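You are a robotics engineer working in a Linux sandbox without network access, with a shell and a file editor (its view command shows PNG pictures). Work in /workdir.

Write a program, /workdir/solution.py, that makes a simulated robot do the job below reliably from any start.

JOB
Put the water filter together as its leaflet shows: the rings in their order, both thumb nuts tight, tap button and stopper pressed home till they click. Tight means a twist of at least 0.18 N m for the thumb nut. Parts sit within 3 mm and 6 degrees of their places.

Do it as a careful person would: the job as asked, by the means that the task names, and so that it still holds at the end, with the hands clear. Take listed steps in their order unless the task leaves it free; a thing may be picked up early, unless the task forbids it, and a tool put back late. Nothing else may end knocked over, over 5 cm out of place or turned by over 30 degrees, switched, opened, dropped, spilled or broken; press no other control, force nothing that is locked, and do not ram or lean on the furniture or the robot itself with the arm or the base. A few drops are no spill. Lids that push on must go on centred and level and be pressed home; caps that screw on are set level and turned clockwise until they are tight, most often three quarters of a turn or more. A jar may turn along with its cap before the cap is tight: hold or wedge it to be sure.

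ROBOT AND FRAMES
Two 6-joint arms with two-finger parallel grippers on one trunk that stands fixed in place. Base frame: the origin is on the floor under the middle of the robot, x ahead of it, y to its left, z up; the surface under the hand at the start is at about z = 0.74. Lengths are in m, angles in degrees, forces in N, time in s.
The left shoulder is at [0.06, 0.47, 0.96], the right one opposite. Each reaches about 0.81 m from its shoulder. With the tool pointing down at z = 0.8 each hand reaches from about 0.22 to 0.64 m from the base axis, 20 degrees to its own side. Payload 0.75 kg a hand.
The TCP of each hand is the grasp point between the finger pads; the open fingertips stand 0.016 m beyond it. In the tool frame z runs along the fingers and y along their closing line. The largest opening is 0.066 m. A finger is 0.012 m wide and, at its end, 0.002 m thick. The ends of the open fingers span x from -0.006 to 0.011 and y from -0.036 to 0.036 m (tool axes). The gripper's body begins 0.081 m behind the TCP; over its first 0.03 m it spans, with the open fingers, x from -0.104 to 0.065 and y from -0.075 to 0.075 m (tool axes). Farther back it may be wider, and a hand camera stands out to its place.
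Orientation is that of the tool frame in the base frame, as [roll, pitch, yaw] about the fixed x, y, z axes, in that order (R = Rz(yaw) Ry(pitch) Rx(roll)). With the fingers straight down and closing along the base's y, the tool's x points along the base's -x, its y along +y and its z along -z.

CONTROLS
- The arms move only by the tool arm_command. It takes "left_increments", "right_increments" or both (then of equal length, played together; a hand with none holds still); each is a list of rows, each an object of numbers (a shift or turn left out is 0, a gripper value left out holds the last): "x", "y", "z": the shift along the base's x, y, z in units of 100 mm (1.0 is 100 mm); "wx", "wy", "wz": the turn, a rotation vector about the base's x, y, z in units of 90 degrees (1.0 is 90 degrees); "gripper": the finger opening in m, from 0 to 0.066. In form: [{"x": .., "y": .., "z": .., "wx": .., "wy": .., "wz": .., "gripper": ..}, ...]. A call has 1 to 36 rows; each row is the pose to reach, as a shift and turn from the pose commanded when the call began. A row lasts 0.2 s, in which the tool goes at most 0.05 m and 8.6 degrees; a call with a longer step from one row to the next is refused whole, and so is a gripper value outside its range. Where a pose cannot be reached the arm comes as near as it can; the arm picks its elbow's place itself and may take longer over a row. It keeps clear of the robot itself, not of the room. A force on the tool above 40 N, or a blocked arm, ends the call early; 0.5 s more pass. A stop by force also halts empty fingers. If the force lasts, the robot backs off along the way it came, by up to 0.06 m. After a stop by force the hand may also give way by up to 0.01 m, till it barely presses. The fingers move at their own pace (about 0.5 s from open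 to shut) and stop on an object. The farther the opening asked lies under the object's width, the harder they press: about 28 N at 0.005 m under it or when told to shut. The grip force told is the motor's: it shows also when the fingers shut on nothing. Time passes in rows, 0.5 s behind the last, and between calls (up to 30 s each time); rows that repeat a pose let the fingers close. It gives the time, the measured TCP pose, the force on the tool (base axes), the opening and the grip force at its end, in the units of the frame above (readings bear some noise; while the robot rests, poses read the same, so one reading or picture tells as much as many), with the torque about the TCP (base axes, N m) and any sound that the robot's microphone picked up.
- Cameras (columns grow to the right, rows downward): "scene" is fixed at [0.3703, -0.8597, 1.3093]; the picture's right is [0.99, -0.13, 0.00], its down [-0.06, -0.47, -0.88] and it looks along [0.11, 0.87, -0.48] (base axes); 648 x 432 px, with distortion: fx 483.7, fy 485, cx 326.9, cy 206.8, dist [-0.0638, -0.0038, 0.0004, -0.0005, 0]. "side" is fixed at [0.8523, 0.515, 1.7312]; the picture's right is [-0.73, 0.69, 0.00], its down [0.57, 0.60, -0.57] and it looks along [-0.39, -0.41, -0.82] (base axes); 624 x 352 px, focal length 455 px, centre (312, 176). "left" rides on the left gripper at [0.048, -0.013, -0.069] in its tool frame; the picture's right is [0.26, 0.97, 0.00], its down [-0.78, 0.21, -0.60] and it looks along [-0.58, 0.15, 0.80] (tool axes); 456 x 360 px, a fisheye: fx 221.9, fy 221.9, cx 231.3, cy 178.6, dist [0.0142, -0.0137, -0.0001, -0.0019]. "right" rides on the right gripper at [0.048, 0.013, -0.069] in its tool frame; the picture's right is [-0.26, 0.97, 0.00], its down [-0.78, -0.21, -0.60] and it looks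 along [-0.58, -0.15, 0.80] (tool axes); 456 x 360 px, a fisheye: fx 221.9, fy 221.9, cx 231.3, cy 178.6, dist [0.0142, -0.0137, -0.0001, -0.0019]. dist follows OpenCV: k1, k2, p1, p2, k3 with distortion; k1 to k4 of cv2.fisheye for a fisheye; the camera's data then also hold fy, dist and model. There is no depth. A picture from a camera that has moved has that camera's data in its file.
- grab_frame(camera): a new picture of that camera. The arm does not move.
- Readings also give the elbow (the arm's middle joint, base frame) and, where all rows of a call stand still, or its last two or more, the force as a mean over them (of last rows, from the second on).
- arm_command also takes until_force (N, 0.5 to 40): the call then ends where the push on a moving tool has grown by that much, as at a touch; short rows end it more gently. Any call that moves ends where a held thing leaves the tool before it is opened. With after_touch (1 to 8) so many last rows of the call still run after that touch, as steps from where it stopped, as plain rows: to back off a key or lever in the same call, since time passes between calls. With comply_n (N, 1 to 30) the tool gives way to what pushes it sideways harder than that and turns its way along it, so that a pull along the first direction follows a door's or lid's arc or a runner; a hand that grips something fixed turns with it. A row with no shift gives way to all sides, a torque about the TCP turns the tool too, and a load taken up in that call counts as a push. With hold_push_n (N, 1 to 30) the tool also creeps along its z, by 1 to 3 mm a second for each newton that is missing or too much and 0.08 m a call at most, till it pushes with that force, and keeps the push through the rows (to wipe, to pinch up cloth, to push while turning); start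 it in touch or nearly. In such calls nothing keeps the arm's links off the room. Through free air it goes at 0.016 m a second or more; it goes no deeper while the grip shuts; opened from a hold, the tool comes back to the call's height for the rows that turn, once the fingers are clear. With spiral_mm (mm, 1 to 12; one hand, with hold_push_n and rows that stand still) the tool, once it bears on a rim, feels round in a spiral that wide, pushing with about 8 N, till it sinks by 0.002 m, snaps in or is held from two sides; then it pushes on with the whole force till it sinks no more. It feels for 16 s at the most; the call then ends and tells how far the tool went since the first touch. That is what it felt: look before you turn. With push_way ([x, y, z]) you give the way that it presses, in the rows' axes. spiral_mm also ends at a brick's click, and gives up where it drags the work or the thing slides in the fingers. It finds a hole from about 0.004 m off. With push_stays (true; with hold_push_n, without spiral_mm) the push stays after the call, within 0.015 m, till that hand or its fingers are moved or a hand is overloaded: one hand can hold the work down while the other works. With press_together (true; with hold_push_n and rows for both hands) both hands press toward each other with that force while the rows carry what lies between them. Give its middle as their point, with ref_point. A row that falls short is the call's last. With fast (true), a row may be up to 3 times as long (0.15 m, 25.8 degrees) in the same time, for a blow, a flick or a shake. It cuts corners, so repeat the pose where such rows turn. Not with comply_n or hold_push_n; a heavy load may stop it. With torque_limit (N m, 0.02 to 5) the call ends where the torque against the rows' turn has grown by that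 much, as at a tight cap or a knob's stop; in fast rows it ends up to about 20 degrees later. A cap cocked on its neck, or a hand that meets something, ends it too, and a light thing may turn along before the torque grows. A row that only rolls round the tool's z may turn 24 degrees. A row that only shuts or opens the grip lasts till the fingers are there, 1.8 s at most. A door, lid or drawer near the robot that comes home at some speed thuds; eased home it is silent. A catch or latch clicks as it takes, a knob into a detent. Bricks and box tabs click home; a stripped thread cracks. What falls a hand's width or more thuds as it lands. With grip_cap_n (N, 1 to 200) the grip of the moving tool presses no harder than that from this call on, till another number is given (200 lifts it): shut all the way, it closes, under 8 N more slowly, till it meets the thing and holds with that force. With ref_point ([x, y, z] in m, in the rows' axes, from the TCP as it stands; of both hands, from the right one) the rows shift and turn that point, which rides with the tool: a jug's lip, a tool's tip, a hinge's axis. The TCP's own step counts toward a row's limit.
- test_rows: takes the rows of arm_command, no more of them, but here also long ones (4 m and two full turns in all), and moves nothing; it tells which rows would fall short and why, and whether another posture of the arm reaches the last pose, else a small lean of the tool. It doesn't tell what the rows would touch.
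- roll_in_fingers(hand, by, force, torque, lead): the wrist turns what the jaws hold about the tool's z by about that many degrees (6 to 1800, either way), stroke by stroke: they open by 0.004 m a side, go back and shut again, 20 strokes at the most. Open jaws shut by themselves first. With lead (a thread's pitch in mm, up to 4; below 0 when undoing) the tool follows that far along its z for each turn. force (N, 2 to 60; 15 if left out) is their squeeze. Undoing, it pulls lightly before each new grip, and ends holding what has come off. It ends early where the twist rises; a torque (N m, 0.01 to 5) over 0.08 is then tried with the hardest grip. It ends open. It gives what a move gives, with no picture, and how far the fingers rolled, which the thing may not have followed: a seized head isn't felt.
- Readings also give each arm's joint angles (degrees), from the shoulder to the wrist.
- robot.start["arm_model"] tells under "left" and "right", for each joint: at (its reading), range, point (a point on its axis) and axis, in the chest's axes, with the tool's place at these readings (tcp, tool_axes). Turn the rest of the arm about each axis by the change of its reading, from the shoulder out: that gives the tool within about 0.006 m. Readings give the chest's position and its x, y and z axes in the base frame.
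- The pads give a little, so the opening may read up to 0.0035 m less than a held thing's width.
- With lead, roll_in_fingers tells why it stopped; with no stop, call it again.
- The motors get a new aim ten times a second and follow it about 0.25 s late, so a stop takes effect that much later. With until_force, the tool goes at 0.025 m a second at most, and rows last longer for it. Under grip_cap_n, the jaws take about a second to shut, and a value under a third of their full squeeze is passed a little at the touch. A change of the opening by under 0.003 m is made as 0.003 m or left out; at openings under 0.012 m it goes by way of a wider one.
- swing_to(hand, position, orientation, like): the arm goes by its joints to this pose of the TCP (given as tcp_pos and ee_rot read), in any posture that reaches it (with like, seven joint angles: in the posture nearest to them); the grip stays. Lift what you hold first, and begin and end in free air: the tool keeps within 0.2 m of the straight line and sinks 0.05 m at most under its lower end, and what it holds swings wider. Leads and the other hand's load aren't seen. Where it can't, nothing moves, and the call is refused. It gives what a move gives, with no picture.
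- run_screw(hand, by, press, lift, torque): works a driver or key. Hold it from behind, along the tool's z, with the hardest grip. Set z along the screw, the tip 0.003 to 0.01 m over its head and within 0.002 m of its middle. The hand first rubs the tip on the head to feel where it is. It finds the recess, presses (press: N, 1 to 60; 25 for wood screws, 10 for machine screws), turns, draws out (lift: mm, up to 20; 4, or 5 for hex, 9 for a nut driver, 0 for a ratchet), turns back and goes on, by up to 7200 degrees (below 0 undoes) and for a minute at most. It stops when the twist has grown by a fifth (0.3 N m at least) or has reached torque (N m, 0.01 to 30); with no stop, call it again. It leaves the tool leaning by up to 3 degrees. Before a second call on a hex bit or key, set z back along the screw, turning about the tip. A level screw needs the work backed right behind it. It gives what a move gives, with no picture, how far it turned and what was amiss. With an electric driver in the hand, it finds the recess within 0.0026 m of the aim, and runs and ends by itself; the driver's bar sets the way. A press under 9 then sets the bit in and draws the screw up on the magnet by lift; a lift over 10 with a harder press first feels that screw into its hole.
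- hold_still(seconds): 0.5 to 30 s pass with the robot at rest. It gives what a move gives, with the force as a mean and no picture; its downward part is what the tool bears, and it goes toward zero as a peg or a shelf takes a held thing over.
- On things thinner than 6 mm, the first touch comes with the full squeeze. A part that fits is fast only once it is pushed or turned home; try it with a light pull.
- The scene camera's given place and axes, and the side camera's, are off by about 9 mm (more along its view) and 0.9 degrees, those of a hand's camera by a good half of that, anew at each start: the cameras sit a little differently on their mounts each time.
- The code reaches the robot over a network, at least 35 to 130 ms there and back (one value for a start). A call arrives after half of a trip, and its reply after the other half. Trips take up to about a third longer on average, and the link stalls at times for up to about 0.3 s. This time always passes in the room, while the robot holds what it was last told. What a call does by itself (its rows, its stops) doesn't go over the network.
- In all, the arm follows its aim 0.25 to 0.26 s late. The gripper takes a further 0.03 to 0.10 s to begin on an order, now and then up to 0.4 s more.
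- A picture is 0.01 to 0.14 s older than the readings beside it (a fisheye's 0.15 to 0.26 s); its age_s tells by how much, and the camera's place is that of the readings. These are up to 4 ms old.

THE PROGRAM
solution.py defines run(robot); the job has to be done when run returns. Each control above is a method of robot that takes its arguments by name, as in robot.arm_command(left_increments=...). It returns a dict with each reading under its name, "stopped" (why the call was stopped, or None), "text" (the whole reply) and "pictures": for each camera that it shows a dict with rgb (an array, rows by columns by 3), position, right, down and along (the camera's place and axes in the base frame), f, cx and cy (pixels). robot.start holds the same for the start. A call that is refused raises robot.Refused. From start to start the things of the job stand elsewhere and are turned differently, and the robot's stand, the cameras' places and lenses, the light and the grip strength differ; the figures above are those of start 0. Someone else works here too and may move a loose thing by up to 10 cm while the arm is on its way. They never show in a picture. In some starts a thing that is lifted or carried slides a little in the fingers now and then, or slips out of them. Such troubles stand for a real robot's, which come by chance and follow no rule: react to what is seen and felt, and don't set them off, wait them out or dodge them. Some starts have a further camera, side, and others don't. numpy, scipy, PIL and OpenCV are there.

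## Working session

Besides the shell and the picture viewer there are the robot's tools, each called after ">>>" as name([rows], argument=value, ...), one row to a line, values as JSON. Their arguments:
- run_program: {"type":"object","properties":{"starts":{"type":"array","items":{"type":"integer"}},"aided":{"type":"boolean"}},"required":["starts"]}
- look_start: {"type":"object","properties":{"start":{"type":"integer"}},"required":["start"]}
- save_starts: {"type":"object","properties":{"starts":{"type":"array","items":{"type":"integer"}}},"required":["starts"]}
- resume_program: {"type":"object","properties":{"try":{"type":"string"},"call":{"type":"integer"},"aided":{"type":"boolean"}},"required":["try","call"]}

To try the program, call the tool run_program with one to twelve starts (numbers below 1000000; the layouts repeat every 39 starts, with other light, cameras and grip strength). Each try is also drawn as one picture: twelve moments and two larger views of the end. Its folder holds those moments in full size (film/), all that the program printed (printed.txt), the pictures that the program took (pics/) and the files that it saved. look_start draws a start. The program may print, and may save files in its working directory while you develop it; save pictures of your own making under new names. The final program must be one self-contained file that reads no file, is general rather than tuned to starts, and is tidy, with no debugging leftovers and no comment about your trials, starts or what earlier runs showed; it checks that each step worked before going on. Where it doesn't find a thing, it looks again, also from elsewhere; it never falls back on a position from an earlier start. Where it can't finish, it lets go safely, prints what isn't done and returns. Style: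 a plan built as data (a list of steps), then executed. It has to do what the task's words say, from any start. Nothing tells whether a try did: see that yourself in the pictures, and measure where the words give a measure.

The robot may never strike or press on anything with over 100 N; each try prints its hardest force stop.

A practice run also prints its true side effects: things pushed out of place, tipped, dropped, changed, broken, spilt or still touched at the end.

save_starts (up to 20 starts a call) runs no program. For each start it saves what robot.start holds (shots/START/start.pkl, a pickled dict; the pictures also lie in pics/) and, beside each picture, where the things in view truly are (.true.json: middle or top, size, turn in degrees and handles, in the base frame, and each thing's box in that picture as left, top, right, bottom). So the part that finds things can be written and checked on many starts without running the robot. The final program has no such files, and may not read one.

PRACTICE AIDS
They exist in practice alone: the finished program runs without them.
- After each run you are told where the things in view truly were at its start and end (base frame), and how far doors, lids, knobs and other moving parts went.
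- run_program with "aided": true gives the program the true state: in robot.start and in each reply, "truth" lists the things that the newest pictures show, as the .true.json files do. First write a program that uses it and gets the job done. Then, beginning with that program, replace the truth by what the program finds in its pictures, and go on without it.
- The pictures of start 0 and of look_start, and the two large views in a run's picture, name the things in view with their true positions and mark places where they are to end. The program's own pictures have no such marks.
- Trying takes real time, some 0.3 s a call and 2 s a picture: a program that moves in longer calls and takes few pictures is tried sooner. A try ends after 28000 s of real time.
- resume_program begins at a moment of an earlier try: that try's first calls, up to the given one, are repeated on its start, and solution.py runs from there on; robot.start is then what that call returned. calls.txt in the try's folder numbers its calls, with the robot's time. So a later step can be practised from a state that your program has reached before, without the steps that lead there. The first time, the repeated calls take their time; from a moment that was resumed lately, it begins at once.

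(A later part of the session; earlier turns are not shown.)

```bash
cd /workdir; cat src/a_geom.py src/b_kinematics.py src/c_camera.py
```

```text
import math
from dataclasses import dataclass, field, replace

import cv2
import numpy as np
from scipy.linalg import block_diag
from scipy.ndimage import map_coordinates, maximum_filter
from scipy.optimize import minimize
from scipy.signal import fftconvolve
from scipy.sparse.csgraph import dijkstra
from scipy.spatial import ConvexHull, cKDTree
from scipy.spatial.transform import Rotation

# ---------------------------------------------------------------- geometry

UP = np.array([0.0, 0.0, 1.0])
CORNERS = 0.012 * np.array([[1, 0, 0], [-1, 0, 0], [0, 1, 0], [0, -1, 0]])
HANDS = ("left", "right")
rad, deg = math.radians, math.degrees
norm = np.linalg.norm


def unit(v):
    return np.asarray(v, float) / max(norm(v), 1e-12)


def turn(vector):
    """Rotation matrix of a rotation vector."""
    return cv2.Rodrigues(np.asarray(vector, float))[0]


def turn_vector(matrix):
    return Rotation.from_matrix(matrix).as_rotvec()


def turn_onto(a, b):
    """The smallest rotation that takes direction a to direction b."""
    axis = np.cross(a, b)
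    if norm(axis) < 1e-9:
        axis = np.cross(a, [1.0, 0.0, 0.0] if abs(a[0]) < 0.9 else [0.0, 1.0, 0.0])
    return turn(unit(axis) * angle_between(a, b))


def angle_between(a, b):
    return math.atan2(norm(np.cross(a, b)), float(np.dot(a, b)))


def skew(v):
    return np.array([[0.0, -v[2], v[1]], [v[2], 0.0, -v[0]], [-v[1], v[0], 0.0]])


def pose(position=(0.0, 0.0, 0.0), rotation=None):
    T = np.eye(4)
    T[:3, 3] = position
    if rotation is not None:
        T[:3, :3] = rotation
    return T


def inverse(T):
    return pose(-T[:3, :3].T @ T[:3, 3], T[:3, :3].T)


def carry(T, points):
    """Points given in frame T, expressed in the outer frame; for many frames, one set of points for each."""
    return np.asarray(points, float) @ np.swapaxes(T[..., :3, :3], -1, -2) + (T[:3, 3] if T.ndim == 2 else T[:, None, :3, 3])


def shifted(T, shift):
    T = T.copy()
    T[..., :3, 3] += shift
    return T


def spun(angle):
    return pose(rotation=turn(angle * UP))


def nudged(T, step):
    """T moved by a small shift and turn, both given in its own axes."""
    return T @ pose(step[:3], turn(step[3:]))


def difference(A, B):
    """The step, in the axes of A, that takes A to B."""
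    D = inverse(A) @ B
    return np.r_[D[:3, 3], turn_vector(D[:3, :3])]


def adjoint(T):
    """Maps a step in the axes of T to the same motion as a step in the outer frame."""
    A = np.zeros((6, 6))
    A[:3, :3] = A[3:, 3:] = T[:3, :3]
    A[:3, 3:] = skew(T[:3, 3]) @ T[:3, :3]
    return A


def turned_about(T, point, vector):
    R = turn(vector)
    return pose(point + R @ (T[:3, 3] - point), R @ T[:3, :3])


def slanted(tilt, heading):
    return turn(heading * UP) @ turn([0, rad(tilt), 0]) @ UP


def tilt_of(T):
    return deg(angle_between(T[:3, 2], UP))


# ---------------------------------------------------------------- arm kinematics

UPPER_ARM = np.array([0.0596, 0.0, 0.3])
FOREARM, WRIST_TO_TCP = 0.3, 0.1997
LINKS = np.array([[0, 0, 0], [0, 0, 0], UPPER_ARM, [0, 0, 0], [0, 0, FOREARM], [0, 0, 0]], float)
JOINT_AXES = (2, 1, 1, 2, 1, 2)


def joint_frames(angles):
    """The frames after each joint and that of the tool, from the shoulder; for one posture or many."""
    angles = np.asarray(angles, float)
    frames, T = [], np.eye(4)
    for joint, axis in enumerate(JOINT_AXES):
        a, b = (axis + 1) % 3, (axis + 2) % 3
        step = np.tile(pose(LINKS[joint]), angles.shape[:-1] + (1, 1))
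        step[..., a, a] = step[..., b, b] = np.cos(angles[..., joint])
        step[..., b, a] = np.sin(angles[..., joint])
        step[..., a, b] = -step[..., b, a]
        T = T @ step
        frames.append(T)
    return frames + [T @ pose(WRIST_TO_TCP * UP)]


def jacobian(angles):
    """Shift and turn of the tool, in the shoulder's axes, for each joint's turn."""
    *frames, tool = joint_frames(angles)
    axes = np.array([T[:3, axis] for T, axis in zip(frames, JOINT_AXES)])
    origins = np.array([T[:3, 3] for T in frames])
    return np.hstack([np.cross(axes, tool[:3, 3] - origins), axes]).T


def joint_angles(T):
    """The posture (elbow up, wrist bent forward) for tool poses from the shoulder; NaN beyond reach."""
    wrist = T[..., :3, 3] - WRIST_TO_TCP * T[..., :3, 2]
    upper, crank = norm(UPPER_ARM), math.atan2(UPPER_ARM[0], UPPER_ARM[2])
    bend = ((wrist ** 2).sum(-1) - upper ** 2 - FOREARM ** 2) / (2 * upper * FOREARM)
    bend = np.arccos(np.where(abs(bend) < 1, bend, np.nan))
    lean = (np.arctan2(np.hypot(wrist[..., 0], wrist[..., 1]), wrist[..., 2])
            - np.arctan2(FOREARM * np.sin(bend), upper + FOREARM * np.cos(bend)))
    arm = [np.arctan2(wrist[..., 1], wrist[..., 0]), lean - crank, bend + crank]
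    forearm = joint_frames(np.stack(arm + [np.zeros_like(bend)] * 3, -1))[2]
    M = np.swapaxes(forearm[..., :3, :3], -1, -2) @ T[..., :3, :3]
    return np.stack(arm + [np.arctan2(M[..., 1, 2], M[..., 0, 2]), np.arccos(np.clip(M[..., 2, 2], -1, 1)),
                           np.arctan2(M[..., 2, 1], -M[..., 2, 0])], -1)


def comfort(angles):
    """How far postures stay from the joints' ends, a stretched elbow and a straight wrist; below 0 they are barred."""
    low, high = np.radians([[-120, -95, 23, -150, 14, -168], [120, 66, 168, 150, 122, 168]])
    return np.nan_to_num(np.minimum(angles - low, high - angles).min(-1), nan=-1.0)


class Calibration:
    """How an arm truly stands for its readings: joint offsets, then shoulder and camera mount errors."""

    def __init__(self, shoulder, mount):
        self.shoulder, self.read_mount = pose(shoulder), mount
        self.errors, self.expected = np.zeros(18), np.zeros(18)
        self.spread = np.repeat([0.015, 0.05, 0.003, 0.007, 4e-4, 0.002], 3)

    def root(self):
        return nudged(self.shoulder, self.errors[6:12])

    def mount(self):
        return nudged(self.read_mount, self.errors[12:])

    def frames(self, angles):
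        root = self.root()
        return [root @ T for T in joint_frames(angles + self.errors[:6])]

    def tool(self, angles):
        return self.frames(angles)[-1]

    def angles(self, tool):
        return joint_angles(inverse(self.root()) @ tool) - self.errors[:6]

    def read_tool(self, angles):
        return self.shoulder @ joint_frames(angles)[-1]

    def read_angles(self, tool):
        return joint_angles(inverse(self.shoulder) @ tool)

    def camera_slopes(self, angles):
        """Derivative of the camera's pose, as a step in its own axes, by the errors."""
        true = angles + self.errors[:6]
        tool, mount = joint_frames(true)[-1], self.mount()
        joints = adjoint(inverse(mount)) @ np.kron(np.eye(2), tool[:3, :3].T) @ jacobian(true)
        return np.hstack([joints, adjoint(inverse(tool @ mount)), np.eye(6)])


# ---------------------------------------------------------------- cameras

# A finger in the tool frame, y counted outward from its pad: three outline edges, and two convex blocks.
FINGER_EDGES = 1e-3 * np.array([[[8.3, 2.9, 13.5], [13.8, 15.0, -14.6]],
                                [[5.3, 0.1, 15.9], [-0.1, 0.0, 15.6]],
                                [[-2.7, 0.2, 13.3], [-23.2, 6.1, -42.2]]])
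FINGER_BLOCKS = [1e-3 * np.array(corners) for corners in (
    [[7.4, 0, 16], [-1.9, 0, 15.6], [7.8, 1.9, 16], [-1.9, 1.9, 15.6], [-28.2, 7.6, -57], [-28.2, 27, -42],
     [19.7, 27, -42], [21.5, 8, -57], [-28.2, 8, -80], [-28.2, 27, -80], [21, 27, -80], [21, 8, -80]],
    [[x, y, z] for y in (6, 27) for x, z in ((15, -38), (25, -45), (29, -52), (28, -60), (21, -68), (10, -60))])]
FINGER_PLANES = [np.unique(ConvexHull(corners).equations.round(6), axis=0) for corners in FINGER_BLOCKS]

COLOURS = {
    "blue": lambda r, g, b: ((b - r) / b - 0.05) / 0.2,
    "red": lambda r, g, b: np.minimum(((r - g) / r - 0.08) / 0.1, ((b - g) / r + 0.12) / 0.08),
    "yellow": lambda r, g, b: ((g - b - 1.2 * (r - g).clip(0)) / g - 0.15) / 0.15,
    "black": lambda r, g, b: np.minimum((150 - r) / 40, (0.35 - abs(r - b) / r) / 0.1),
    "white": lambda r, g, b: np.minimum((b - 80) / 40, (0.3 - abs(r - b) / r) / 0.15),
}
TINTS = ("blue", "red", "yellow", "black")


class Picture:
    """One picture with its lens. Points are in the camera's own frame."""

    def __init__(self, data):
        self.rgb = np.asarray(data["rgb"], np.uint8)
        self.height, self.width = self.rgb.shape[:2]
        self.focal = np.array([data["f"], data.get("fy", data["f"])], float)
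        self.centre = np.array([data["cx"], data["cy"]], float)
        self.fisheye = data.get("model") == "fisheye"
        self.dist = np.asarray(data.get("dist", np.zeros(5)), float)
        axes = np.column_stack([data["right"], data["down"], data["along"]])
        self.read_pose = pose(data["position"], Rotation.from_matrix(axes).as_matrix())
        self.smooth = cv2.GaussianBlur(self.rgb.astype(np.float32), (0, 0), 0.7)
        self.likenesses = {}

    def project(self, P):
        P = np.asarray(P, float)
        k = self.dist
        if self.fisheye:
            r = np.hypot(P[..., 0], P[..., 1]) + 1e-12
            a = np.minimum(np.arctan2(r, P[..., 2]), 1.35)
            s = a * a
            xy = P[..., :2] * (a * (1 + s * (k[0] + s * (k[1] + s * (k[2] + s * k[3])))) / r)[..., None]
        else:
            x, y = np.moveaxis(np.clip(P[..., :2] / np.maximum(P[..., 2:], 1e-6), -1.1, 1.1), -1, 0)
            s = x * x + y * y
            gain = 1 + s * (k[0] + s * (k[1] + s * k[4]))
            xy = np.stack([x * gain + 2 * k[2] * x * y + k[3] * (s + 2 * x * x),
                           y * gain + k[2] * (s + 2 * y * y) + 2 * k[3] * x * y], -1)
        return xy * self.focal + self.centre

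    def rays(self, pixels):
        pixels = np.asarray(pixels, float).reshape(-1, 1, 2)
        K = np.array([[self.focal[0], 0, self.centre[0]], [0, self.focal[1], self.centre[1]], [0, 0, 1]])
        undistort = cv2.fisheye.undistortPoints if self.fisheye else cv2.undistortPoints
        xy = undistort(pixels, K, self.dist).reshape(-1, 2)
        rays = np.column_stack([xy, np.ones(len(xy))])
        return rays / norm(rays, axis=1, keepdims=True)

    def slopes(self, P):
        """Derivative of the pixel by the point, as an array [point, pixel axis, space axis]."""
        steps = 1e-5 * np.eye(3)[:, None]
        return np.moveaxis(self.project(P + steps) - self.project(P), 0, -1) / 1e-5

    def contains(self, pixels, margin=3):
        inside = np.all((pixels > margin) & (pixels < [self.width - margin, self.height - margin]), axis=-1)
        return inside & ((not self.fisheye) | (norm(pixels - self.centre, axis=-1) < 1.06 * self.focal[0] - margin))

    def sample(self, pixels, image=None):
        image = self.smooth if image is None else image
        return cv2.remap(image, pixels.astype(np.float32), None, cv2.INTER_LINEAR, borderMode=cv2.BORDER_REPLICATE)

    def likeness(self, colour):
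        """For each pixel, from 0 to 1, how much it looks like a part of this colour."""
        if colour not in self.likenesses:
            self.likenesses[colour] = COLOURS[colour](*np.moveaxis(self.smooth + 8, -1, 0)).clip(0, 1).astype(np.float32)
        return self.likenesses[colour]


def behind_fingers(eye, points, opening, margin=0.001):
    """Which points (tool frame) a finger hides from the eye."""
    hidden = np.zeros(len(points), bool)
    for side in (1, -1):
        start, end = (p * [1, side, 1] - [0, opening / 2, 0] for p in (eye, points))
        for planes in FINGER_PLANES:
            outside = planes[:, :3] @ start + planes[:, 3] - margin
            rate = (end - start) @ planes[:, :3].T + 1e-12
            crossing = -outside / rate
            enter = np.where(rate < 0, crossing, 0).max(1)
            hidden |= enter < np.where(rate > 0, crossing, 1).min(1).clip(max=1)
    return hidden


def finger_outline(picture, mount, opening):
    """Points along the fingers' outline in the tool frame, and the outward normals of their pixels."""
    points, normals = [], []
    for side in (1, -1):
        for (start, end), count, sense in zip(FINGER_EDGES, (14, 7, 21), (1, -1, -1)):
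            line = (np.linspace(start, end, count) + [0, opening / 2, 0]) * [1, side, 1]
            tangent = np.gradient(picture.project(carry(inverse(mount), line)), axis=0)
            points.append(line)
            normals.append(tangent[:, ::-1] * [1, -1] * side * sense / norm(tangent, axis=1, keepdims=True))
    return np.vstack(points), np.vstack(normals)


def mount_from_fingers(pictures, mount, opening):
    """The camera's true pose in the tool frame, from the dark outline of the fingers in its pictures."""
    picture, given = pictures[0], mount
    shade = np.mean([np.log(each.smooth[..., 0] + 15) for each in pictures], axis=0)
    points, normals = finger_outline(picture, mount, opening)
    across = normals * picture.focal / norm(points - mount[:3, 3], axis=1, keepdims=True)
    for step, count in ((0.002, 9), (0.001, 5), (0.0005, 4)):
        shifts = step * (np.indices((2 * count + 1,) * 3).reshape(3, -1).T - count)
        pixels = picture.project((points - mount[:3, 3] - shifts[:, None]) @ mount[:3, :3])
        rise = picture.sample(pixels + step * across, shade) - picture.sample(pixels - step * across, shade)
        near_tips = rise.clip(0, 0.7).reshape(len(shifts), 2, 6, 7)[:, :, :4].mean(3)
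        mount = shifted(mount, shifts[np.log(near_tips + 0.03).sum((1, 2)).argmax()])
    shade = np.mean([each.smooth[..., 0] for each in pictures], axis=0)
    along = np.arange(-2.5, 2.6, 0.25)
    stiffness = np.diag([0.0] * 3 + [0.007 ** -2] * 3)
    for _ in range(5):
        P = carry(inverse(mount), points)
        rise = np.diff(picture.sample(picture.project(P)[:, None] + normals[:, None] * along[:, None], shade)).clip(0)
        peak = (rise - 0.6 * rise.max(1, keepdims=True)).clip(0) + 1e-9
        offset = peak @ (along[1:] - 0.125) / peak.sum(1)
        weight = (rise.max(1) / 3).clip(0, 1) / (1 + (offset / 0.7) ** 2)
        push = np.einsum("ni,nij->nj", normals, picture.slopes(P))
        J = -np.hstack([push, np.cross(P, push)])
        mount = nudged(mount, np.linalg.solve((J.T * weight) @ J + stiffness,
                                              J.T @ (weight * offset) + stiffness @ difference(mount, given)))
    return mount
```

```bash
cd /workdir; cat src/d_shapes.py src/e_fitting.py
```

```text
# ---------------------------------------------------------------- shapes

TABLE, BOARD = 0.740, 0.752


class Kind:
    """A sort of part, made of upright tubes: inner and outer radius, bottom, top, x, y (mm).

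    The grip is given by its width, its height and its distance from the axis."""

    def __init__(self, name, colour, tubes, grip=(0, 0, 0), glass=(), count=2, two_faced=False):
        self.name, self.colour, self.count, self.two_faced = name, colour, count, two_faced
        self.solids = 1e-3 * np.array([list(tube) + [0] * (6 - len(tube)) for tube in [*tubes, *glass]], float)
        self.tubes = self.solids[:len(tubes)]
        self.width, self.grip_height, self.grip_radius = 1e-3 * np.array(grip)
        self.radius = self.tubes[:, 1].max()
        self.bottom, self.top = self.tubes[:, 2].min(), self.tubes[:, 3].max()
        self.extent = math.hypot(self.radius, max(self.top, -self.bottom))
        self.rims = self._rims()

    def _rims(self):
        """Points along all circular edges: place, tangent, outward direction, spacing."""
        rows = []
        for inner, outer, low, high, x, y in self.tubes:
            for radius, outward in ((outer, 1), (inner, -1)) if inner else ((outer, 1),):
                count = int(np.clip(radius / 0.0005, 12, 96))
                angle = (np.arange(count) + 0.5) * 2 * math.pi / count
                spoke = np.column_stack([np.cos(angle), np.sin(angle), np.zeros(count)])
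                for z, upward in ((low, -1), (high, 1)):
                    rows.append(np.column_stack([radius * spoke + [x, y, z], np.cross(UP, spoke),
                                                 outward * spoke + upward * UP,
                                                 np.full(count, radius * 2 * math.pi / count)]))
        rows = np.vstack(rows)
        beside = 2e-4 * rows[:, 6:9] * [1, 1, -1]
        return rows[np.minimum(self.distance(rows[:, :3] + beside, self.tubes), self.distance(rows[:, :3] - beside, self.tubes)) > 0]

    def edges(self, eye):
        """The rims and the side outlines that can be seen from the eye, in the same form."""
        rows = [self.rims]
        for _, outer, low, high, x, y in self.tubes:
            distance, count = math.hypot(eye[0] - x, eye[1] - y), min(int((high - low) / 0.003), 24)
            for side in (-1, 1) if distance > outer and count else ():
                angle = math.atan2(eye[1] - y, eye[0] - x) + side * math.acos(outer / distance)
                c, s, step = math.cos(angle), math.sin(angle), (high - low) / count
                rows.append(np.array([[x + outer * c, y + outer * s, low + (i + 0.5) * step, 0, 0, 1, c, s, 0, step]
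                                      for i in range(count)]))
        rows = np.vstack(rows)
        return rows[self.depth(eye, rows[:, :3] + 3e-4 * rows[:, 6:9]) < 1e-5]

    def depth(self, eye, points, beyond=0.0):
        """How far the lines from the eye to the points, and so much beyond, run inside the body."""
        inner, outer, low, high = self.tubes.T[:4]
        way = points - eye
        length = norm(way, axis=1, keepdims=True)
        way = way / length + 1e-12
        first, second = (low - eye[2]) / way[:, 2:], (high - eye[2]) / way[:, 2:]
        enter, leave = np.minimum(first, second).clip(0), np.minimum(np.maximum(first, second), length + beyond)
        offset = eye[:2] - self.tubes[:, 4:]
        flat = (way[:, :2] ** 2).sum(1, keepdims=True)
        nearest = -(way[:, :2] @ offset.T) / flat
        total = 0.0
        for radius, sign in ((outer, 1), (inner, -1)):
            half = np.sqrt((nearest ** 2 - ((offset ** 2).sum(1) - radius ** 2) / flat).clip(0))
            total = total + sign * (np.minimum(leave, nearest + half) - np.maximum(enter, nearest - half)).clip(0)
        return total.sum(1)

    def distance(self, points, tubes=None):
        """Distance of points from the body; negative inside."""
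        inner, outer, low, high, x, y = (self.solids if tubes is None else tubes).T
        radius, z = np.hypot(points[..., :1] - x, points[..., 1:2] - y), points[..., 2:]
        across, along = np.maximum(radius - outer, np.where(inner > 0, inner - radius, -1)), np.maximum(low - z, z - high)
        return (np.hypot(across.clip(0), along.clip(0)) + np.maximum(across, along).clip(max=0)).min(-1)


RODS = Kind("rods", None, [(0, 3.8, 133.4, 219.2, 0, 39), (0, 3.8, 133.4, 219.2, 0, -39)])
TAP = Kind("tap", None, [(0, 11, 39, 62.4, 116.1), (0, 3.3, 62.4, 75, 116.1)])
BASE = Kind("base", None, [(0, 87.7, 0, 38), (0, 85, 38, 124.4), (0, 88.1, 124.4, 133.4), (78.3, 78.9, 133.4, 143),
                           *1e3 * RODS.tubes, *1e3 * TAP.tubes], glass=[(0, 13, 22, 60, 100)], count=1)
BUTTON = Kind("tap button", "red", [(0, 13.3, -9, 9)], grip=(26, 1, 0), count=1, two_faced=True)
SEAT = Kind("rubber seat", "blue", [(5.5, 28, -4.5, 4.5)], grip=(56, 2, 0), two_faced=True)
MINERAL = Kind("mineral ring", "red", [(5.5, 20, -9, 9)], grip=(40, 0, 0), two_faced=True)
CARBON = Kind("carbon ring", "black", [(5.5, 19.8, -9, 9)], grip=(40, 0, 0), two_faced=True)
SAND = Kind("sand ring", "yellow", [(5.5, 20, -9, 9)], grip=(40, 0, 0), two_faced=True)
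CANDLE = Kind("ceramic candle", "white", [(22, 26.6, -31, 30), (4, 22, 25, 30)], grip=(54, 14, 0))
NUT = Kind("thumb nut", "blue", [(3.9, 9, -8, -4), (3.9, 14.3, -4, 8)], grip=(29, 1, 0))
TANK = Kind("upper tank", None, [(81.7, 86.4, -52.5, -42), (82, 86.4, 40, 52)], grip=(5, 36, 84),
            glass=[(82, 86, -42, 40)], count=1, two_faced=True)
LID = Kind("tank lid", None, [(0, 79, -17, -8), (0, 88.1, -8, -5), (14.3, 18.3, -5, 17)], grip=(37, 6, 0), count=1)
STOPPER = Kind("filler stopper", "blue", [(0, 13, -12.5, -2), (0, 19, -2, 12)], grip=(38, 6, 0), count=1)
KINDS = (BASE, BUTTON, SEAT, MINERAL, CARBON, SAND, CANDLE, NUT, TANK, LID, STOPPER)


def lying(kind, place, axis, ground):
    """The pose of a part at a place, with its axis along a direction and its lowest point on the ground."""
    rotation = turn_onto(UP, axis)
    return pose([*place[:2], ground - (kind.rims[:, :3] @ rotation[2]).min()], rotation)


# ---------------------------------------------------------------- fitting shapes to pictures

FLAT = np.array([0.02, 0.02, 1e-4, 2e-4, 2e-4, 1e-4])
STANDING = np.array([0.02, 0.02, 1e-4, 1e-4, 1e-4, 0.1])
LOOSE = np.array([0.02, 0.02, 0.02, 0.3, 0.3, 1e-4])
FIXED = np.full(6, 1e-5)


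@dataclass(eq=False)
class Thing:
    """A part, with its pose in the room (in the tool frame while held) and how sure that is, in its own axes."""
    kind: Kind
    pose: np.ndarray
    spread: np.ndarray = field(default_factory=FLAT.copy)
    holder: Calibration = None
    lost: bool = False

    @property
    def place(self):
        return self.pose[:3, 3]

    @property
    def axis(self):
        return self.pose[:3, 2]


@dataclass(eq=False)
class View:
    """A picture, where it was taken from, and the error found in that."""
    picture: Picture
    calibration: Calibration = None
    angles: np.ndarray = None
    opening: float = 0.0
    slack: float = 1.0
    error: np.ndarray = field(default_factory=lambda: np.zeros(6))
    known: tuple = (None, None)

    def camera(self):
        state = self.error.tobytes() + self.calibration.errors.tobytes()
        if self.known[0] != state:
            self.known = state, nudged(self.calibration.tool(self.angles) @ self.calibration.mount(), self.error)
        return self.known[1]

    def tool(self):
        return self.camera() @ inverse(self.calibration.mount())

    def stiffness(self):
        """Inverse covariance of the camera's error: mostly play in the arm's joints."""
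        spread = np.diag(np.r_[[5e-4] * 3, [0.001] * 3] ** 2)
        if self.calibration:
            play = self.calibration.camera_slopes(self.angles)[:, :6] * np.r_[[0.0015] * 3, [0.003] * 3]
            spread = spread + play @ play.T
        return np.linalg.inv(spread * self.slack ** 2)

    def locate(self, thing, camera):
        """The thing's pose in the camera's frame."""
        return inverse(thing.holder.mount() if thing.holder else camera) @ thing.pose

    def sees(self, points, others, camera):
        """Which points (camera frame) lie in the picture, clear of the fingers and of other things."""
        seen = self.picture.contains(self.picture.project(points))
        if self.calibration and seen.any():
            mount = self.calibration.mount()
            seen &= ~behind_fingers(mount[:3, 3], carry(mount, points), self.opening)
        ways = points / norm(points, axis=1, keepdims=True)
        for other in others if seen.any() else ():
            if other.holder in (None, self.calibration) and not other.lost:
                T = self.locate(other, camera)
                if (norm(T[:3, 3]) ** 2 - (ways @ T[:3, 3]) ** 2).min() < other.kind.extent ** 2:
                    seen &= other.kind.depth(inverse(T)[:3, 3], carry(inverse(T), points)) < 5e-4
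        return seen


@dataclass
class Edges:
    """Points on a thing's edges as one view should show them."""
    pixels: np.ndarray
    normals: np.ndarray
    slopes: np.ndarray
    share: np.ndarray
    outline: np.ndarray
    points: np.ndarray


def expected_edges(view, thing, others=()):
    camera, picture = view.camera(), view.picture
    T = view.locate(thing, camera)
    if thing.holder not in (None, view.calibration) or angle_between(T[:3, 3], UP) > 1.1 + thing.kind.extent / norm(T[:3, 3]):
        return None
    eye = inverse(T)[:3, 3]
    rows = thing.kind.edges(eye)
    if len(rows):
        rows = rows[view.sees(carry(T, rows[:, :3]), [other for other in others if other is not thing], camera)]
    if len(rows) < 6:
        return None
    points, outward = rows[:, :3], rows[:, 6:9]
    seen = carry(T, points)
    slopes = picture.slopes(seen) @ T[:3, :3]
    tangents = np.einsum("nij,nj->ni", slopes, rows[:, 3:6])
    stretch = norm(tangents, axis=1) + 1e-9
    normals = tangents[:, ::-1] * [1, -1] / stretch[:, None]
    normals *= np.where(np.einsum("ni,nij,nj->n", normals, slopes, outward) < 0, -1, 1)[:, None]
    push = np.einsum("ni,nij->nj", normals, slopes)
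    return Edges(picture.project(seen), normals, np.hstack([push, np.cross(points, push)]),
                 (stretch * rows[:, 9] / 4).clip(max=1), thing.kind.depth(eye, points + 3e-4 * outward, 1.0) < 1e-5, points)


def contrast(change):
    """Strength of a change in colour; hue counts for more than brightness."""
    grey = change.mean(-1)
    return np.sqrt(0.5 * grey ** 2 + 1.5 * ((change - grey[..., None]) ** 2).sum(-1))


def nearest_edges(picture, edges, reach, colour=None):
    """Offset to the likeliest edge across each expected point, and how much it counts."""
    along = np.arange(-reach - 1, reach + 1.01, 0.5)
    line = edges.pixels[:, None] + edges.normals[:, None] * along[:, None]
    sideways = (edges.normals[:, ::-1] * [1, -1])[:, None]
    profile = sum(picture.sample(line + step * sideways) for step in (-1, 0, 1)) / 3
    strength, along = contrast(profile[:, 2:] - profile[:, :-2]), along[1:-1]
    before, peak, after = strength[:, :-2], strength[:, 1:-1], strength[:, 2:]
    merit = np.sqrt(peak) * np.exp(-0.5 * (along[1:-1] / reach) ** 2) * ((peak >= before) & (peak > after))
    if colour not in (None, "white"):
        inside, outside = (picture.sample(line[:, 2:-2] + step * edges.normals[:, None], picture.likeness(colour))
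                           for step in (-2, 2))
        merit *= np.where(edges.outline[:, None], 0.3 + (inside - outside).clip(0), 0.3 + inside)
    best = np.arange(len(merit)), merit.argmax(1)
    before, peak, after = before[best], peak[best], after[best]
    offset = along[1:-1][best[1]] + 0.25 * ((before - after) / (before - 2 * peak + after - 1e-9)).clip(-2, 2)
    return offset, ((peak - 2.5) / 8).clip(0, 1) * (merit[best] > 0) * edges.share


def adjust(views, things, reaches=(5, 3, 2, 2), others=(), cameras=False, calibrations=()):
    """Moves things, and if asked the cameras and calibrations, till the things' edges lie on those in the pictures."""
    free_views = list(views) if cameras else []
    blocks = [*things, *free_views, *calibrations]
    ends = np.cumsum([18 if isinstance(block, Calibration) else 6 for block in blocks])
    slots = {id(block): np.arange(start, end) for block, start, end in zip(blocks, np.r_[0, ends], ends)}
    expected = [thing.pose for thing in things]
    prior = block_diag(*[np.diag(thing.spread ** -2.0) for thing in things], *[view.stiffness() for view in free_views],
                       *[np.diag(arm.spread ** -2.0) for arm in calibrations])
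    for reach in reaches:
        pull = prior @ np.concatenate([difference(thing.pose, start) for thing, start in zip(things, expected)]
                                      + [-view.error for view in free_views]
                                      + [arm.expected - arm.errors for arm in calibrations])
        terms = []
        for view in views:
            camera = view.camera()
            moves, index = (np.eye(6), slots[id(view)]) if cameras else (np.zeros((6, 0)), np.arange(0))
            if view.calibration in calibrations:
                moves = np.hstack([moves, view.calibration.camera_slopes(view.angles)])
                index = np.r_[index, slots[id(view.calibration)]]
            for thing in things:
                edges = expected_edges(view, thing, dict.fromkeys([*things, *others]))
                if edges:
                    seen_from = 0 * moves if thing.holder else -adjoint(inverse(view.locate(thing, camera))) @ moves
                    terms.append((np.r_[slots[id(thing)], index], edges.slopes @ np.hstack([np.eye(6), seen_from]),
                                  edges.outline, *nearest_edges(view.picture, edges, reach, thing.kind.colour)))
        step = np.zeros(ends[-1])
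        for scale in (reach, reach / 2, max(reach / 4, 0.6)):
            H, b = prior.copy(), pull.copy()
            for index, J, outline, offset, weight in terms:
                weight = weight / (1 + ((offset - J @ step[index]) / scale) ** 2)
                # An outline may look a little too wide or narrow all round, through blur and glare.
                widen = weight * outline
                weighted = J.T * weight - np.outer(J.T @ widen, widen) / (widen.sum() + 0.25 ** -2)
                H[np.ix_(index, index)] += weighted @ J
                b[index] += weighted @ offset
            step = np.linalg.solve(H, b)
        for thing in things:
            thing.pose = nudged(thing.pose, step[slots[id(thing)]])
        for view in free_views:
            view.error = view.error + step[slots[id(view)]]
        for arm in calibrations:
            arm.errors = arm.errors + step[slots[id(arm)]]


def agreement(views, thing, others=()):
    """The share of a thing's expected edges that the views show."""
    found, total = 0.0, 4.0
    for view in views:
        edges = expected_edges(view, thing, others)
        if edges:
            offset, weight = nearest_edges(view.picture, edges, 2, thing.kind.colour)
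            found, total = found + weight @ np.exp(-offset ** 2), total + edges.share.sum()
    return found / total


def colouring(views, thing, others=()):
    """How much of its colour a thing shows along the inside of its edges."""
    found, total = 0.0, 4.0
    for view in views:
        edges = expected_edges(view, thing, others)
        if edges:
            inside = view.picture.sample((edges.pixels - 1.5 * edges.normals)[None], view.picture.likeness(thing.kind.colour))
            found, total = found + inside[0] @ edges.share, total + edges.share.sum()
    return found / total
```

```bash
cd /workdir; cat src/f_arm.py src/g_room.py src/h_grasps.py
```

```text
# ---------------------------------------------------------------- moving an arm

WIDE_OPEN = 0.066
# The joints are springs with dry friction that grows with their load.
LINK_WEIGHTS = (16.0, 10.0, 4.0)
SAG = np.radians([0.0, 0.205, 0.18, 0.55, 0.45, 0.0])
GIVE = np.radians([0.44, 0.205, 0.18, 0.9, 0.8, 2.8])
STICTION = np.radians([0.26, 0.11, 0.11, 0.1, 0.08, 0.27])
DRAG = np.radians([0.0, 0.1, 0.1, 0.0, 0.0, 0.0])


class Trouble(Exception):
    """A step did not work out."""


def sag_and_friction(angles, push=(0.0, 0.0, 0.0)):
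    """How far a command has to lead each joint to bear the arm and a push at the tool, and how much more to move it."""
    *frames, tool = joint_frames(angles)
    ends = [T[:3, 3] for T in (frames[1], frames[2], frames[4], tool)]
    levers = [weight * (end - start) for weight, start, end in zip(LINK_WEIGHTS, ends, ends[1:])]
    weight = np.array([T[:3, axis] @ np.cross(sum(levers[first:], np.zeros(3)), UP)
                       for T, axis, first in zip(frames, JOINT_AXES, (0, 0, 1, 2, 2, 3))])
    load = np.dot(push, jacobian(angles)[:3])
    return SAG * weight + GIVE * load, STICTION + DRAG * abs(weight + load)


def straight_path(start, goal, step, turn_step=5.0):
    """Evenly spaced poses on the line from start (left out) to goal."""
    shift, vector = goal[:3, 3] - start[:3, 3], turn_vector(goal[:3, :3] @ start[:3, :3].T)
    count = max(1, math.ceil(norm(shift) / step), math.ceil(deg(norm(vector)) / turn_step))
    return np.array([pose(start[:3, 3] + part * shift, turn(part * vector) @ start[:3, :3])
                     for part in np.arange(1, count + 1) / count])


def joint_path(postures, step=0.03, turn_step=6.5):
    """Postures along the joints' straight way through the given ones (the first left out), a row apart."""
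    path = []
    for start, end in zip(postures, postures[1:]):
        tools = joint_frames(np.linspace(start, end, 9))[-1]
        shift = norm(np.diff(tools[:, :3, 3], axis=0), axis=1).max()
        swing = Rotation.from_matrix(tools[1:, :3, :3] @ np.swapaxes(tools[:-1, :3, :3], 1, 2)).magnitude().max()
        count = math.ceil(max(8 * shift / step, deg(8 * swing) / turn_step, deg(abs(end - start).max()) / 10, 1e-3))
        path.extend(np.linspace(start, end, count + 1)[1:])


class Arm:
    """One arm, moved in true poses. It keeps track of its command (the aim) and of how far that leads each joint."""

    def __init__(self, robot, name):
        self.robot, self.name = robot, name
        start = robot.start
        shoulder = np.add(start["chest position"], start["arm_model"][name]["point"][1])
        mount = inverse(self.read_pose(start)) @ Picture(start["pictures"][name]).read_pose
        self.calibration = Calibration(shoulder, mount)
        self.held = None
        self.note(start)
        self.lead = sag_and_friction(self.angles)[0]
        self.aim = self.calibration.read_tool(self.angles + self.lead)
        self.aim_checks = 0

    def read_pose(self, reply):
        rotation = Rotation.from_euler("xyz", reply[self.name + "_ee_rot"], degrees=True)
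        return pose(reply[self.name + "_tcp_pos"], rotation.as_matrix())

    def note(self, reply):
        self.reply = reply
        self.angles = self.calibration.read_angles(self.read_pose(reply))
        self.opening = reply[self.name + "_opening"]

    @property
    def tool(self):
        return self.calibration.tool(self.angles)

    def send(self, aims, grip=None, **options):
        """Plays aims as rows and tells whether the call ran to its end."""
        rows = []
        for T in [*straight_path(self.aim, aims[0], 0.04, 8)[:-1], *aims]:
            shift, vector = T[:3, 3] - self.aim[:3, 3], turn_vector(T[:3, :3] @ self.aim[:3, :3].T)
            rows.append(dict(zip(("x", "y", "z", "wx", "wy", "wz"), np.r_[shift / 0.1, vector / rad(90)].round(6).tolist())))
            if grip is not None:
                rows[-1]["gripper"] = float(np.clip(grip, 0, WIDE_OPEN))
        self.note(self.robot.arm_command(**{self.name + "_increments": rows}, **options))
        self.aim = aims[-1]
        if self.reply["stopped"]:
            self.aim, self.aim_checks, self.lead = self.read_pose(self.reply), 1, np.zeros(6)
        return not self.reply["stopped"]

    def follow(self, postures, grip=None, push=(0.0, 0.0, 0.0), free=True, **options):
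        """Goes through the postures, leading each joint by its sag and friction. Tells whether it got to the end."""
        last, run = self.angles, np.zeros(6)
        for batch in np.array_split(postures, math.ceil(len(postures) / 31)):
            aims = []
            for posture in batch:
                sag, friction = sag_and_friction(posture, push)
                self.lead = (self.lead + 12 * (posture - last)).clip(sag - friction, sag + friction)
                run = np.where(run * (posture - last) < 0, 0, run) + posture - last
                aims.append(self.calibration.read_tool(posture + self.lead))
                last = posture
            if not self.send(aims + aims[-1:] * 2, grip, **options):
                return False
        if free:
            self.check_aim(last + self.lead, abs(run) > rad(1.5))
        return True

    def check_aim(self, aimed, sliding):
        """Corrects the aim as it is believed to stand, by where the joints have come to rest in free air."""
        sag, friction = sag_and_friction(self.angles)
        lead = np.where(sliding, self.lead, (aimed - self.angles).clip(sag - friction, sag + friction))
        step = difference(self.aim, self.calibration.read_tool(self.angles + lead))
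        self.aim_checks = 1 if norm(step[:3]) > 0.006 else min(self.aim_checks + 1, 4)
        self.aim = nudged(self.aim, step / self.aim_checks)

    def go_straight(self, goal, step=0.015, **options):
        postures = self.calibration.angles(straight_path(self.tool, goal, step))
        if comfort(postures).min() < -rad(7):
            raise Trouble(f"the {self.name} arm cannot go there in a straight line")
        return self.follow(postures, **options)

    def home_in(self, goal, point, back=UP, tolerance=6e-4, tries=8):
        """Brings a point of the tool to where it is in the goal pose, arriving from the same side each time."""
        sideways = unit(np.cross(UP, goal[:3, 3] - self.calibration.shoulder[:3, 3]))
        away = 0.016 * back + 0.009 * sideways
        poses = [*straight_path(self.tool, shifted(goal, 0.7 * away), 0.015), *straight_path(shifted(goal, 0.7 * away), goal, 0.004)]
        self.follow(self.calibration.angles(np.array(poses)))
        for count in range(tries):
            miss = carry(goal, point) - carry(self.tool, point)
            if norm(miss - 0.75 * (miss @ back) * back) < tolerance * (1 + 0.1 * count):
                break
            aim = self.aim
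            self.send([shifted(aim, miss * max(0.7 - 0.2 * count, 0.3) + part * away) for part in (1, 1, 0.7, 0.45, 0.2, 0, 0, 0)])
            self.aim = aim

    def creep(self, way, force, rows):
        """Creeps along a way till the tool pushes with the force, for so many rows. Tells how far it went."""
        before, start = self.angles, self.tool[:3, 3]
        if self.send([self.aim] * rows, hold_push_n=force, push_way=way.tolist()):
            sag, friction = sag_and_friction(self.angles, force * way)
            self.lead = (self.lead + 12 * (self.angles - before)).clip(sag - friction, sag + friction)
            reached = self.calibration.read_tool(self.angles + self.lead)
            self.aim, self.aim_checks = shifted(self.aim, way * (way @ (reached - self.aim)[:3, 3])), 1
        return (self.tool[:3, 3] - start) @ way

    def relax(self):
        """Takes back any push, so that the tool stays where it is when the fingers open."""
        self.lead = sag_and_friction(self.angles)[0]
        self.send([self.calibration.read_tool(self.angles + self.lead)] * 2)

        self.send([self.aim] * 3, opening)

    def look(self):
        picture = Picture(self.robot.grab_frame(camera=self.name)["pictures"][self.name])
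        return View(picture, self.calibration, self.angles, self.opening)


# ---------------------------------------------------------------- keeping clear

BOARD_SIZE = np.array([0.165, 0.44])
PLATFORM_FRONT, PLATFORM_TOP = 0.17, 0.833
BACK_OF_TABLE, LEAFLET_TOP = 0.58, 0.98


def finger_balls():
    """Points on one finger (y outward from its pad), each with the room it should keep."""
    balls = []
    for z in (16, 9, 1, -8, -18, -30, -42, -56, -70):
        back = 16 - z
        xs = np.linspace(-1.9 - 0.36 * min(back, 73), 29 if z < -45 else 7.8 + 0.205 * back, 2 + (back > 10) + (back > 40))
        balls += [(x, y, z, 0.05 * back) for x in xs for y in (0.1 * back, min(1.9 + 0.43 * back, 27))]
    return 1e-3 * np.array(balls)


FINGER_BALLS = finger_balls()
HAND_BALLS = 1e-3 * np.array(
    [(x, y, z, 22) for z in (-100, -128) for x, y in
     [(x, y) for x in (-20, 20) for y in (-56, -19, 19, 56)] + [(x, y) for x in (-85, -52) for y in (-14, 14)]]
    + [(48, 0, -72, 22), (45, 0, -100, 22), (0, 0, -160, 40), (0, 0, -200, 44)])


def gripper_balls(opening):
    finger = FINGER_BALLS + [0, opening / 2, 0, 0]
    return np.vstack([finger, finger * [1, -1, 1, 1], HAND_BALLS])


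def arm_balls(calibration, postures, opening, load=None):
    """Centres [posture, ball, axis] and radii of balls that cover the forearm, the gripper and what it holds."""
    frames = calibration.frames(postures)
    balls = gripper_balls(opening)
    if load is not None:
        rim = carry(load.pose, load.kind.rims[::6, :3])
        balls = np.vstack([balls, np.column_stack([rim, np.full(len(rim), 0.002)])])
    forearm = np.outer([0, 0.06, 0.12, 0.18, 0.24], UP)
    return (np.concatenate([carry(frames[-1], balls[:, :3]), carry(frames[2], forearm)], axis=1),
            np.r_[balls[:, 3], 0.05, 0.04, 0.035, 0.035, 0.04])


def box_distance(excess):
    """Distance from a box, given how far points lie beyond it along each axis."""
    return norm(excess.clip(0), axis=-1) + excess.max(-1).clip(max=0)


class Room:
    """What stands around: the table, the board, the parts and the robot."""

    def __init__(self, arms):
        self.arms, self.things = arms, []
        self.board = self.backdrop = None

    def beyond_board(self, points):
        """How far points lie outside the board, along each of its axes."""
        return abs(carry(inverse(self.board), points)) - np.r_[BOARD_SIZE, (BOARD - TABLE) / 2]

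    def ground_distance(self, points):
        if self.board is None:
            return points[..., 2] - BOARD - BASE.top
        return np.minimum(points[..., 2] - TABLE, box_distance(self.beyond_board(points)))

    def lacks(self, kind):
        return kind.count - sum(thing.kind is kind and not thing.lost for thing in self.things)

    def add(self, thing):
        """Takes a thing that was found into the room, in the place of the nearest lost one of its kind."""
        lost = [each for each in self.things if each.kind is thing.kind and each.lost]
        if lost:
            self.things.remove(min(lost, key=lambda each: norm(each.place - thing.place)))
        self.things.append(thing)

    def gap_at(self, place):
        """How far a place on the table lies outside the nearest thing's circle."""
        return min([norm(thing.place[:2] - place[:2]) - thing.kind.radius for thing in self.things if not thing.holder and not thing.lost], default=1.0)

    def misfit(self, thing):
        """By how much more than the fit's doubt a thing would float over the ground, or be sunk in it."""
        return max(abs(self.ground_distance(carry(thing.pose, thing.kind.rims[:, :3])).min()) - 0.002, 0.0)

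    def clearance(self, arm, postures, opening, load=None, ignore=(), things=None):
        """For each posture the least room that the arm and its load keep, at most 0.03."""
        room = np.full(len(postures), -1.0)
        allowed = np.flatnonzero(comfort(postures) > 0)
        for first in range(0, len(allowed), 500):
            index = allowed[first:first + 500]
            points, radii = arm_balls(arm.calibration, postures[index], opening, load)
            gaps = np.minimum(self.ground_distance(points), self.fixture_distance(arm, points)) - radii
            for thing in self.things if things is None else things:
                if thing not in ignore and thing.holder is None:
                    near = norm(points - thing.place, axis=-1) < thing.kind.extent + radii + 0.03
                    distance = thing.kind.distance(carry(inverse(thing.pose), points[near]))
                    gaps[near] = np.minimum(gaps[near], distance - np.broadcast_to(radii, near.shape)[near])
            room[index] = gaps.min(1).clip(max=0.03)
        return room

    def fixture_distance(self, arm, points):
        """Distance from the robot's platform, the arm's own foot and whatever stands behind the board."""
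        shoulder = arm.calibration.shoulder[:3, 3]
        distance = np.minimum(box_distance(points[..., ::2] - [PLATFORM_FRONT, PLATFORM_TOP]), box_distance(np.stack(
            [norm(points[..., :2] - shoulder[:2], axis=-1) - 0.075, points[..., 2] - shoulder[2] - 0.04], -1))) - 0.008
        far = points[..., 0] > BACK_OF_TABLE - 0.06
        if self.backdrop is not None and far.any():
            sideways = self.backdrop.query(points[far][:, :2], distance_upper_bound=0.08)[0].clip(max=1)
            distance[far] = np.minimum(distance[far], np.hypot(sideways, (points[far][:, 2] - LEAFLET_TOP).clip(0)))
        return distance

    def route(self, arm, goal, opening):
        """Postures on a clear way to the goal: straight for the joints, or raised from the shoulder on the way."""
        ends = self.clearance(arm, np.array([arm.angles, goal]), opening, arm.held)
        wanted = min(0.02, ends.min() - 0.001)
        best, most = None, -1.0
        for up, down in sorted(np.ndindex(6, 6), key=sum):
            lift = np.radians([0, -1, 0, 0, 0, 0]) * np.array([0, 5, 10, 16, 24, 34])[:, None]
            corners = [arm.angles] + [arm.angles + lift[up]] * bool(up) + [goal + lift[down]] * bool(down) + [goal]
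            path = joint_path(corners, 0.012, 4)
            room = self.clearance(arm, path, opening, arm.held)
            from_ends = np.minimum(np.arange(len(path)) + 1, np.arange(len(path))[::-1])
            spare = (room - np.minimum(0.02, wanted + 0.002 * from_ends)).min()
            if spare > most:
                best, most = corners, spare
            if spare >= 0:
                break
        if most < -0.012:
            raise Trouble(f"no clear way for the {arm.name} arm")
        return joint_path(best)


# ---------------------------------------------------------------- choosing grasps

PINCH = np.array([0.003, 0.0, 0.011])
FINGERS_DOWN = np.diag([-1.0, 1.0, -1.0])
FLIP = pose(rotation=np.diag([1.0, -1.0, -1.0]))
SPINS = np.array([spun(angle) for angle in np.radians(np.arange(0, 360, 12))])


def grasp_pose(kind, lean, rise=0.0, side=0):
    """The tool in a part's frame, closing across its axis and leaning from it by so many degrees."""
    R = turn([0, -rad(lean), 0]) @ FINGERS_DOWN
    height = kind.grip_height + rise if abs(lean) < 90 else max(kind.grip_height - 2 * abs(kind.grip_height), kind.bottom + 0.009) - rise
    if kind is STOPPER or 60 < abs(lean) < 120:
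        height = kind.grip_height + rise * math.cos(rad(lean))
    return pose([0, side * kind.grip_radius, height] - R @ PINCH, R)


def grasps_of(kind):
    """All the ways to hold a kind of part, and what each costs."""
    choices = [(lean, rise, side) for lean in range(-174, 180, 6) for rise in (0, 0.002, 0.004)
               for side in ((-1, 1) if kind.grip_radius else (0,))]
    return (np.array([grasp_pose(kind, *choice) for choice in choices]),
            np.array([abs(math.sin(rad(lean))) ** 2 + 150 * rise + 0.3 * (lean < 0) for lean, rise, _ in choices]))


def gap_for(kind, narrow=False):
    return min(kind.width + (0.009 if narrow else 0.016), WIDE_OPEN)


def way_back(tools):
    """The steepest way out from between open fingers."""
    across = tools[..., :3, 1]
    way = UP - across * across[..., 2:]
    return way / norm(way, axis=-1, keepdims=True)


def strain(postures):
    """A cost for postures near the joints' ends or with the wrist far turned."""
    return 3 * np.exp(-comfort(postures).clip(0) / rad(8)) + 0.15 * np.nan_to_num(postures[:, 3] ** 2 + postures[:, 5] ** 2)


@dataclass
class Stop:
    """A pose where a part lies or is to go, how far above it the way has to be clear, and what stands around."""
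    pose: np.ndarray
    headroom: float
    things: list
    final: bool = False


def rate_tools(room, arm, tools, kind, stop):
    """A cost for each pose of the tool at a stop, infinite if it or the way up from it is out of reach or blocked."""
    cost = np.where(tools[:, 2, 2] < -0.3, 0.0, np.inf)
    least = np.full(len(tools), 0.01)
    things = [*stop.things, Thing(kind, stop.pose)]
    ways = np.tile(UP, (len(tools), 1)) if stop.final else way_back(tools)
    for height in (0, stop.headroom, 0.4 * stop.headroom):
        index = np.flatnonzero(np.isfinite(cost))
        postures = arm.calibration.angles(shifted(tools[index], height * ways[index]))
        least[index] = np.minimum(least[index], room.clearance(arm, postures, gap_for(kind, stop.final), things=things))
        cost[index] = np.where(least[index] > 0.0005, np.maximum(cost[index], strain(postures)), np.inf)
    return cost + 3 * np.exp(-least / 0.002)


def rate_grasps(room, arm, grasps, kind, stop):
    """For each grasp the best pose of the tool round the part's axis at a stop, and its cost."""
    tools = (stop.pose @ SPINS)[None] @ grasps[:, None]
    cost = rate_tools(room, arm, tools.reshape(-1, 4, 4), kind, stop).reshape(tools.shape[:2])
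    best = np.arange(len(grasps)), cost.argmin(1)
    return tools[best], cost[best]


def free_places(room, thing, count=5):
    """Places on the board, far apart, with room for a part and for the fingers round it."""
    places = carry(room.board, [[x, y, 0] for x in np.linspace(-0.125, 0.125, 11) for y in np.linspace(-0.4, 0.4, 33)])
    gaps = np.array([min(norm(other.place[:2] - place[:2]) - other.kind.radius * (1 + 0.5 * (other.kind is BASE))
                         for other in room.things if other is not thing) for place in places]) - thing.kind.radius
    merit = gaps.clip(max=0.045) - 0.1 * abs(places[:, 0] - 0.39) - 0.04 * abs(abs(places[:, 1]) - 0.18)
    chosen = []
    while len(chosen) < count and np.where(gaps > 0.01, merit, -1).max() > -1:
        chosen.append(places[np.where(gaps > 0.01, merit, -1).argmax()])
        gaps[norm(places - chosen[-1], axis=1) < 0.11] = 0
    return chosen


def plan_move(room, thing, goal):
    """The arm and the tool's pose for picking a part up, and the stop to take it to: the goal, or a place to regrasp it."""
    kind, others = thing.kind, [other for other in room.things if other is not thing]
    grasps, grasp_costs = grasps_of(kind)
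    stops, tools, costs = [], [], []

    def consider(stop, possible=True):
        rated = [rate_grasps(room, arm, grasps, kind, stop) for arm in room.arms]
        stops.append(stop), tools.append(np.vstack([each[0] for each in rated]))
        costs.append(np.concatenate([each[1] + grasp_costs / 2 for each in rated]))

    consider(Stop(thing.pose, 0.045, others)), consider(goal)
    sideways = [slanted(90, heading) for heading in np.radians(np.arange(0, 360, 45))]
    for axes, enough in (([], 7), ([UP], 16), (sideways * (kind.radius < 0.03), np.inf)):
        for place in free_places(room, thing) if axes else ():
            for axis in axes:
                consider(Stop(lying(kind, place, axis, BOARD), 0.045, others))
        moves = np.array(costs)[:, None] + np.array(costs)
        to_go, towards = dijkstra(np.nan_to_num(moves.min(-1) + 3, posinf=0), indices=1, return_predecessors=True)
        if to_go[0] < enough + 3:
            arm, grasp = divmod(moves[0, towards[0]].argmin(), len(grasps))
            plan_move.info=(to_go[0],towards[0],towards[towards[0]],len(stops),deg(math.atan2(grasps[grasp][0,2],-grasps[grasp][2,2])))
            return room.arms[arm], tools[0][arm * len(grasps) + grasp], stops[towards[0]]
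    raise Trouble(f"the {kind.name} cannot be brought to its place from where it lies")


# ---------------------------------------------------------------- choosing viewpoints

VIEW_POSES = np.array([pose(rotation=turn_onto(UP, slanted(lean, heading)) @ FINGERS_DOWN) @ spin for spin in SPINS[::3]
                       for lean in (0, 18, 36, 52) for heading in np.radians(np.arange(0, 360, 30 if lean else 360))])


def viewpoint(room, arm, point, distance, views=()):
    """The cost and the posture of the best look at a point, from about so far before the fingers and from a new side."""
    farther = np.repeat([1.0, 1.6, 2.6], len(VIEW_POSES))
    tools = np.tile(VIEW_POSES, (3, 1, 1))
    tools[:, :3, 3] = point - 0.012 * tools[:, :3, 0] - distance * farther[:, None] * tools[:, :3, 2]
    postures = arm.calibration.angles(tools)
    clear = room.clearance(arm, postures, WIDE_OPEN) > 0.014
    if not clear.any():
        return np.inf, None
    postures, eyes = postures[clear], (tools[clear] @ arm.calibration.mount())[:, :3, 3]
    ways = (eyes - point) / norm(eyes - point, axis=1, keepdims=True)
    cost = (strain(postures) + 0.2 * abs(postures - arm.angles).max(1) + 3 * np.log(farther[clear])
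            + ((np.arccos(ways[:, 2]) - rad(35)) / rad(25)) ** 2)
    for thing in room.things:
        for corner in carry(inverse(thing.pose), point + CORNERS) if not thing.lost and not thing.holder else ():
            if 0.003 < thing.kind.distance(corner) < 0.25 and norm(thing.place - point) > 0.01:
                cost += 2 * (thing.kind.depth(corner, carry(inverse(thing.pose), eyes)) > 0)
    for view in views:
        cost += 5 * np.exp(-(np.arccos((ways @ unit(view.camera()[:3, 3] - point)).clip(-1, 1)) / rad(40)) ** 2)
    return cost.min(), postures[cost.argmin()]
```

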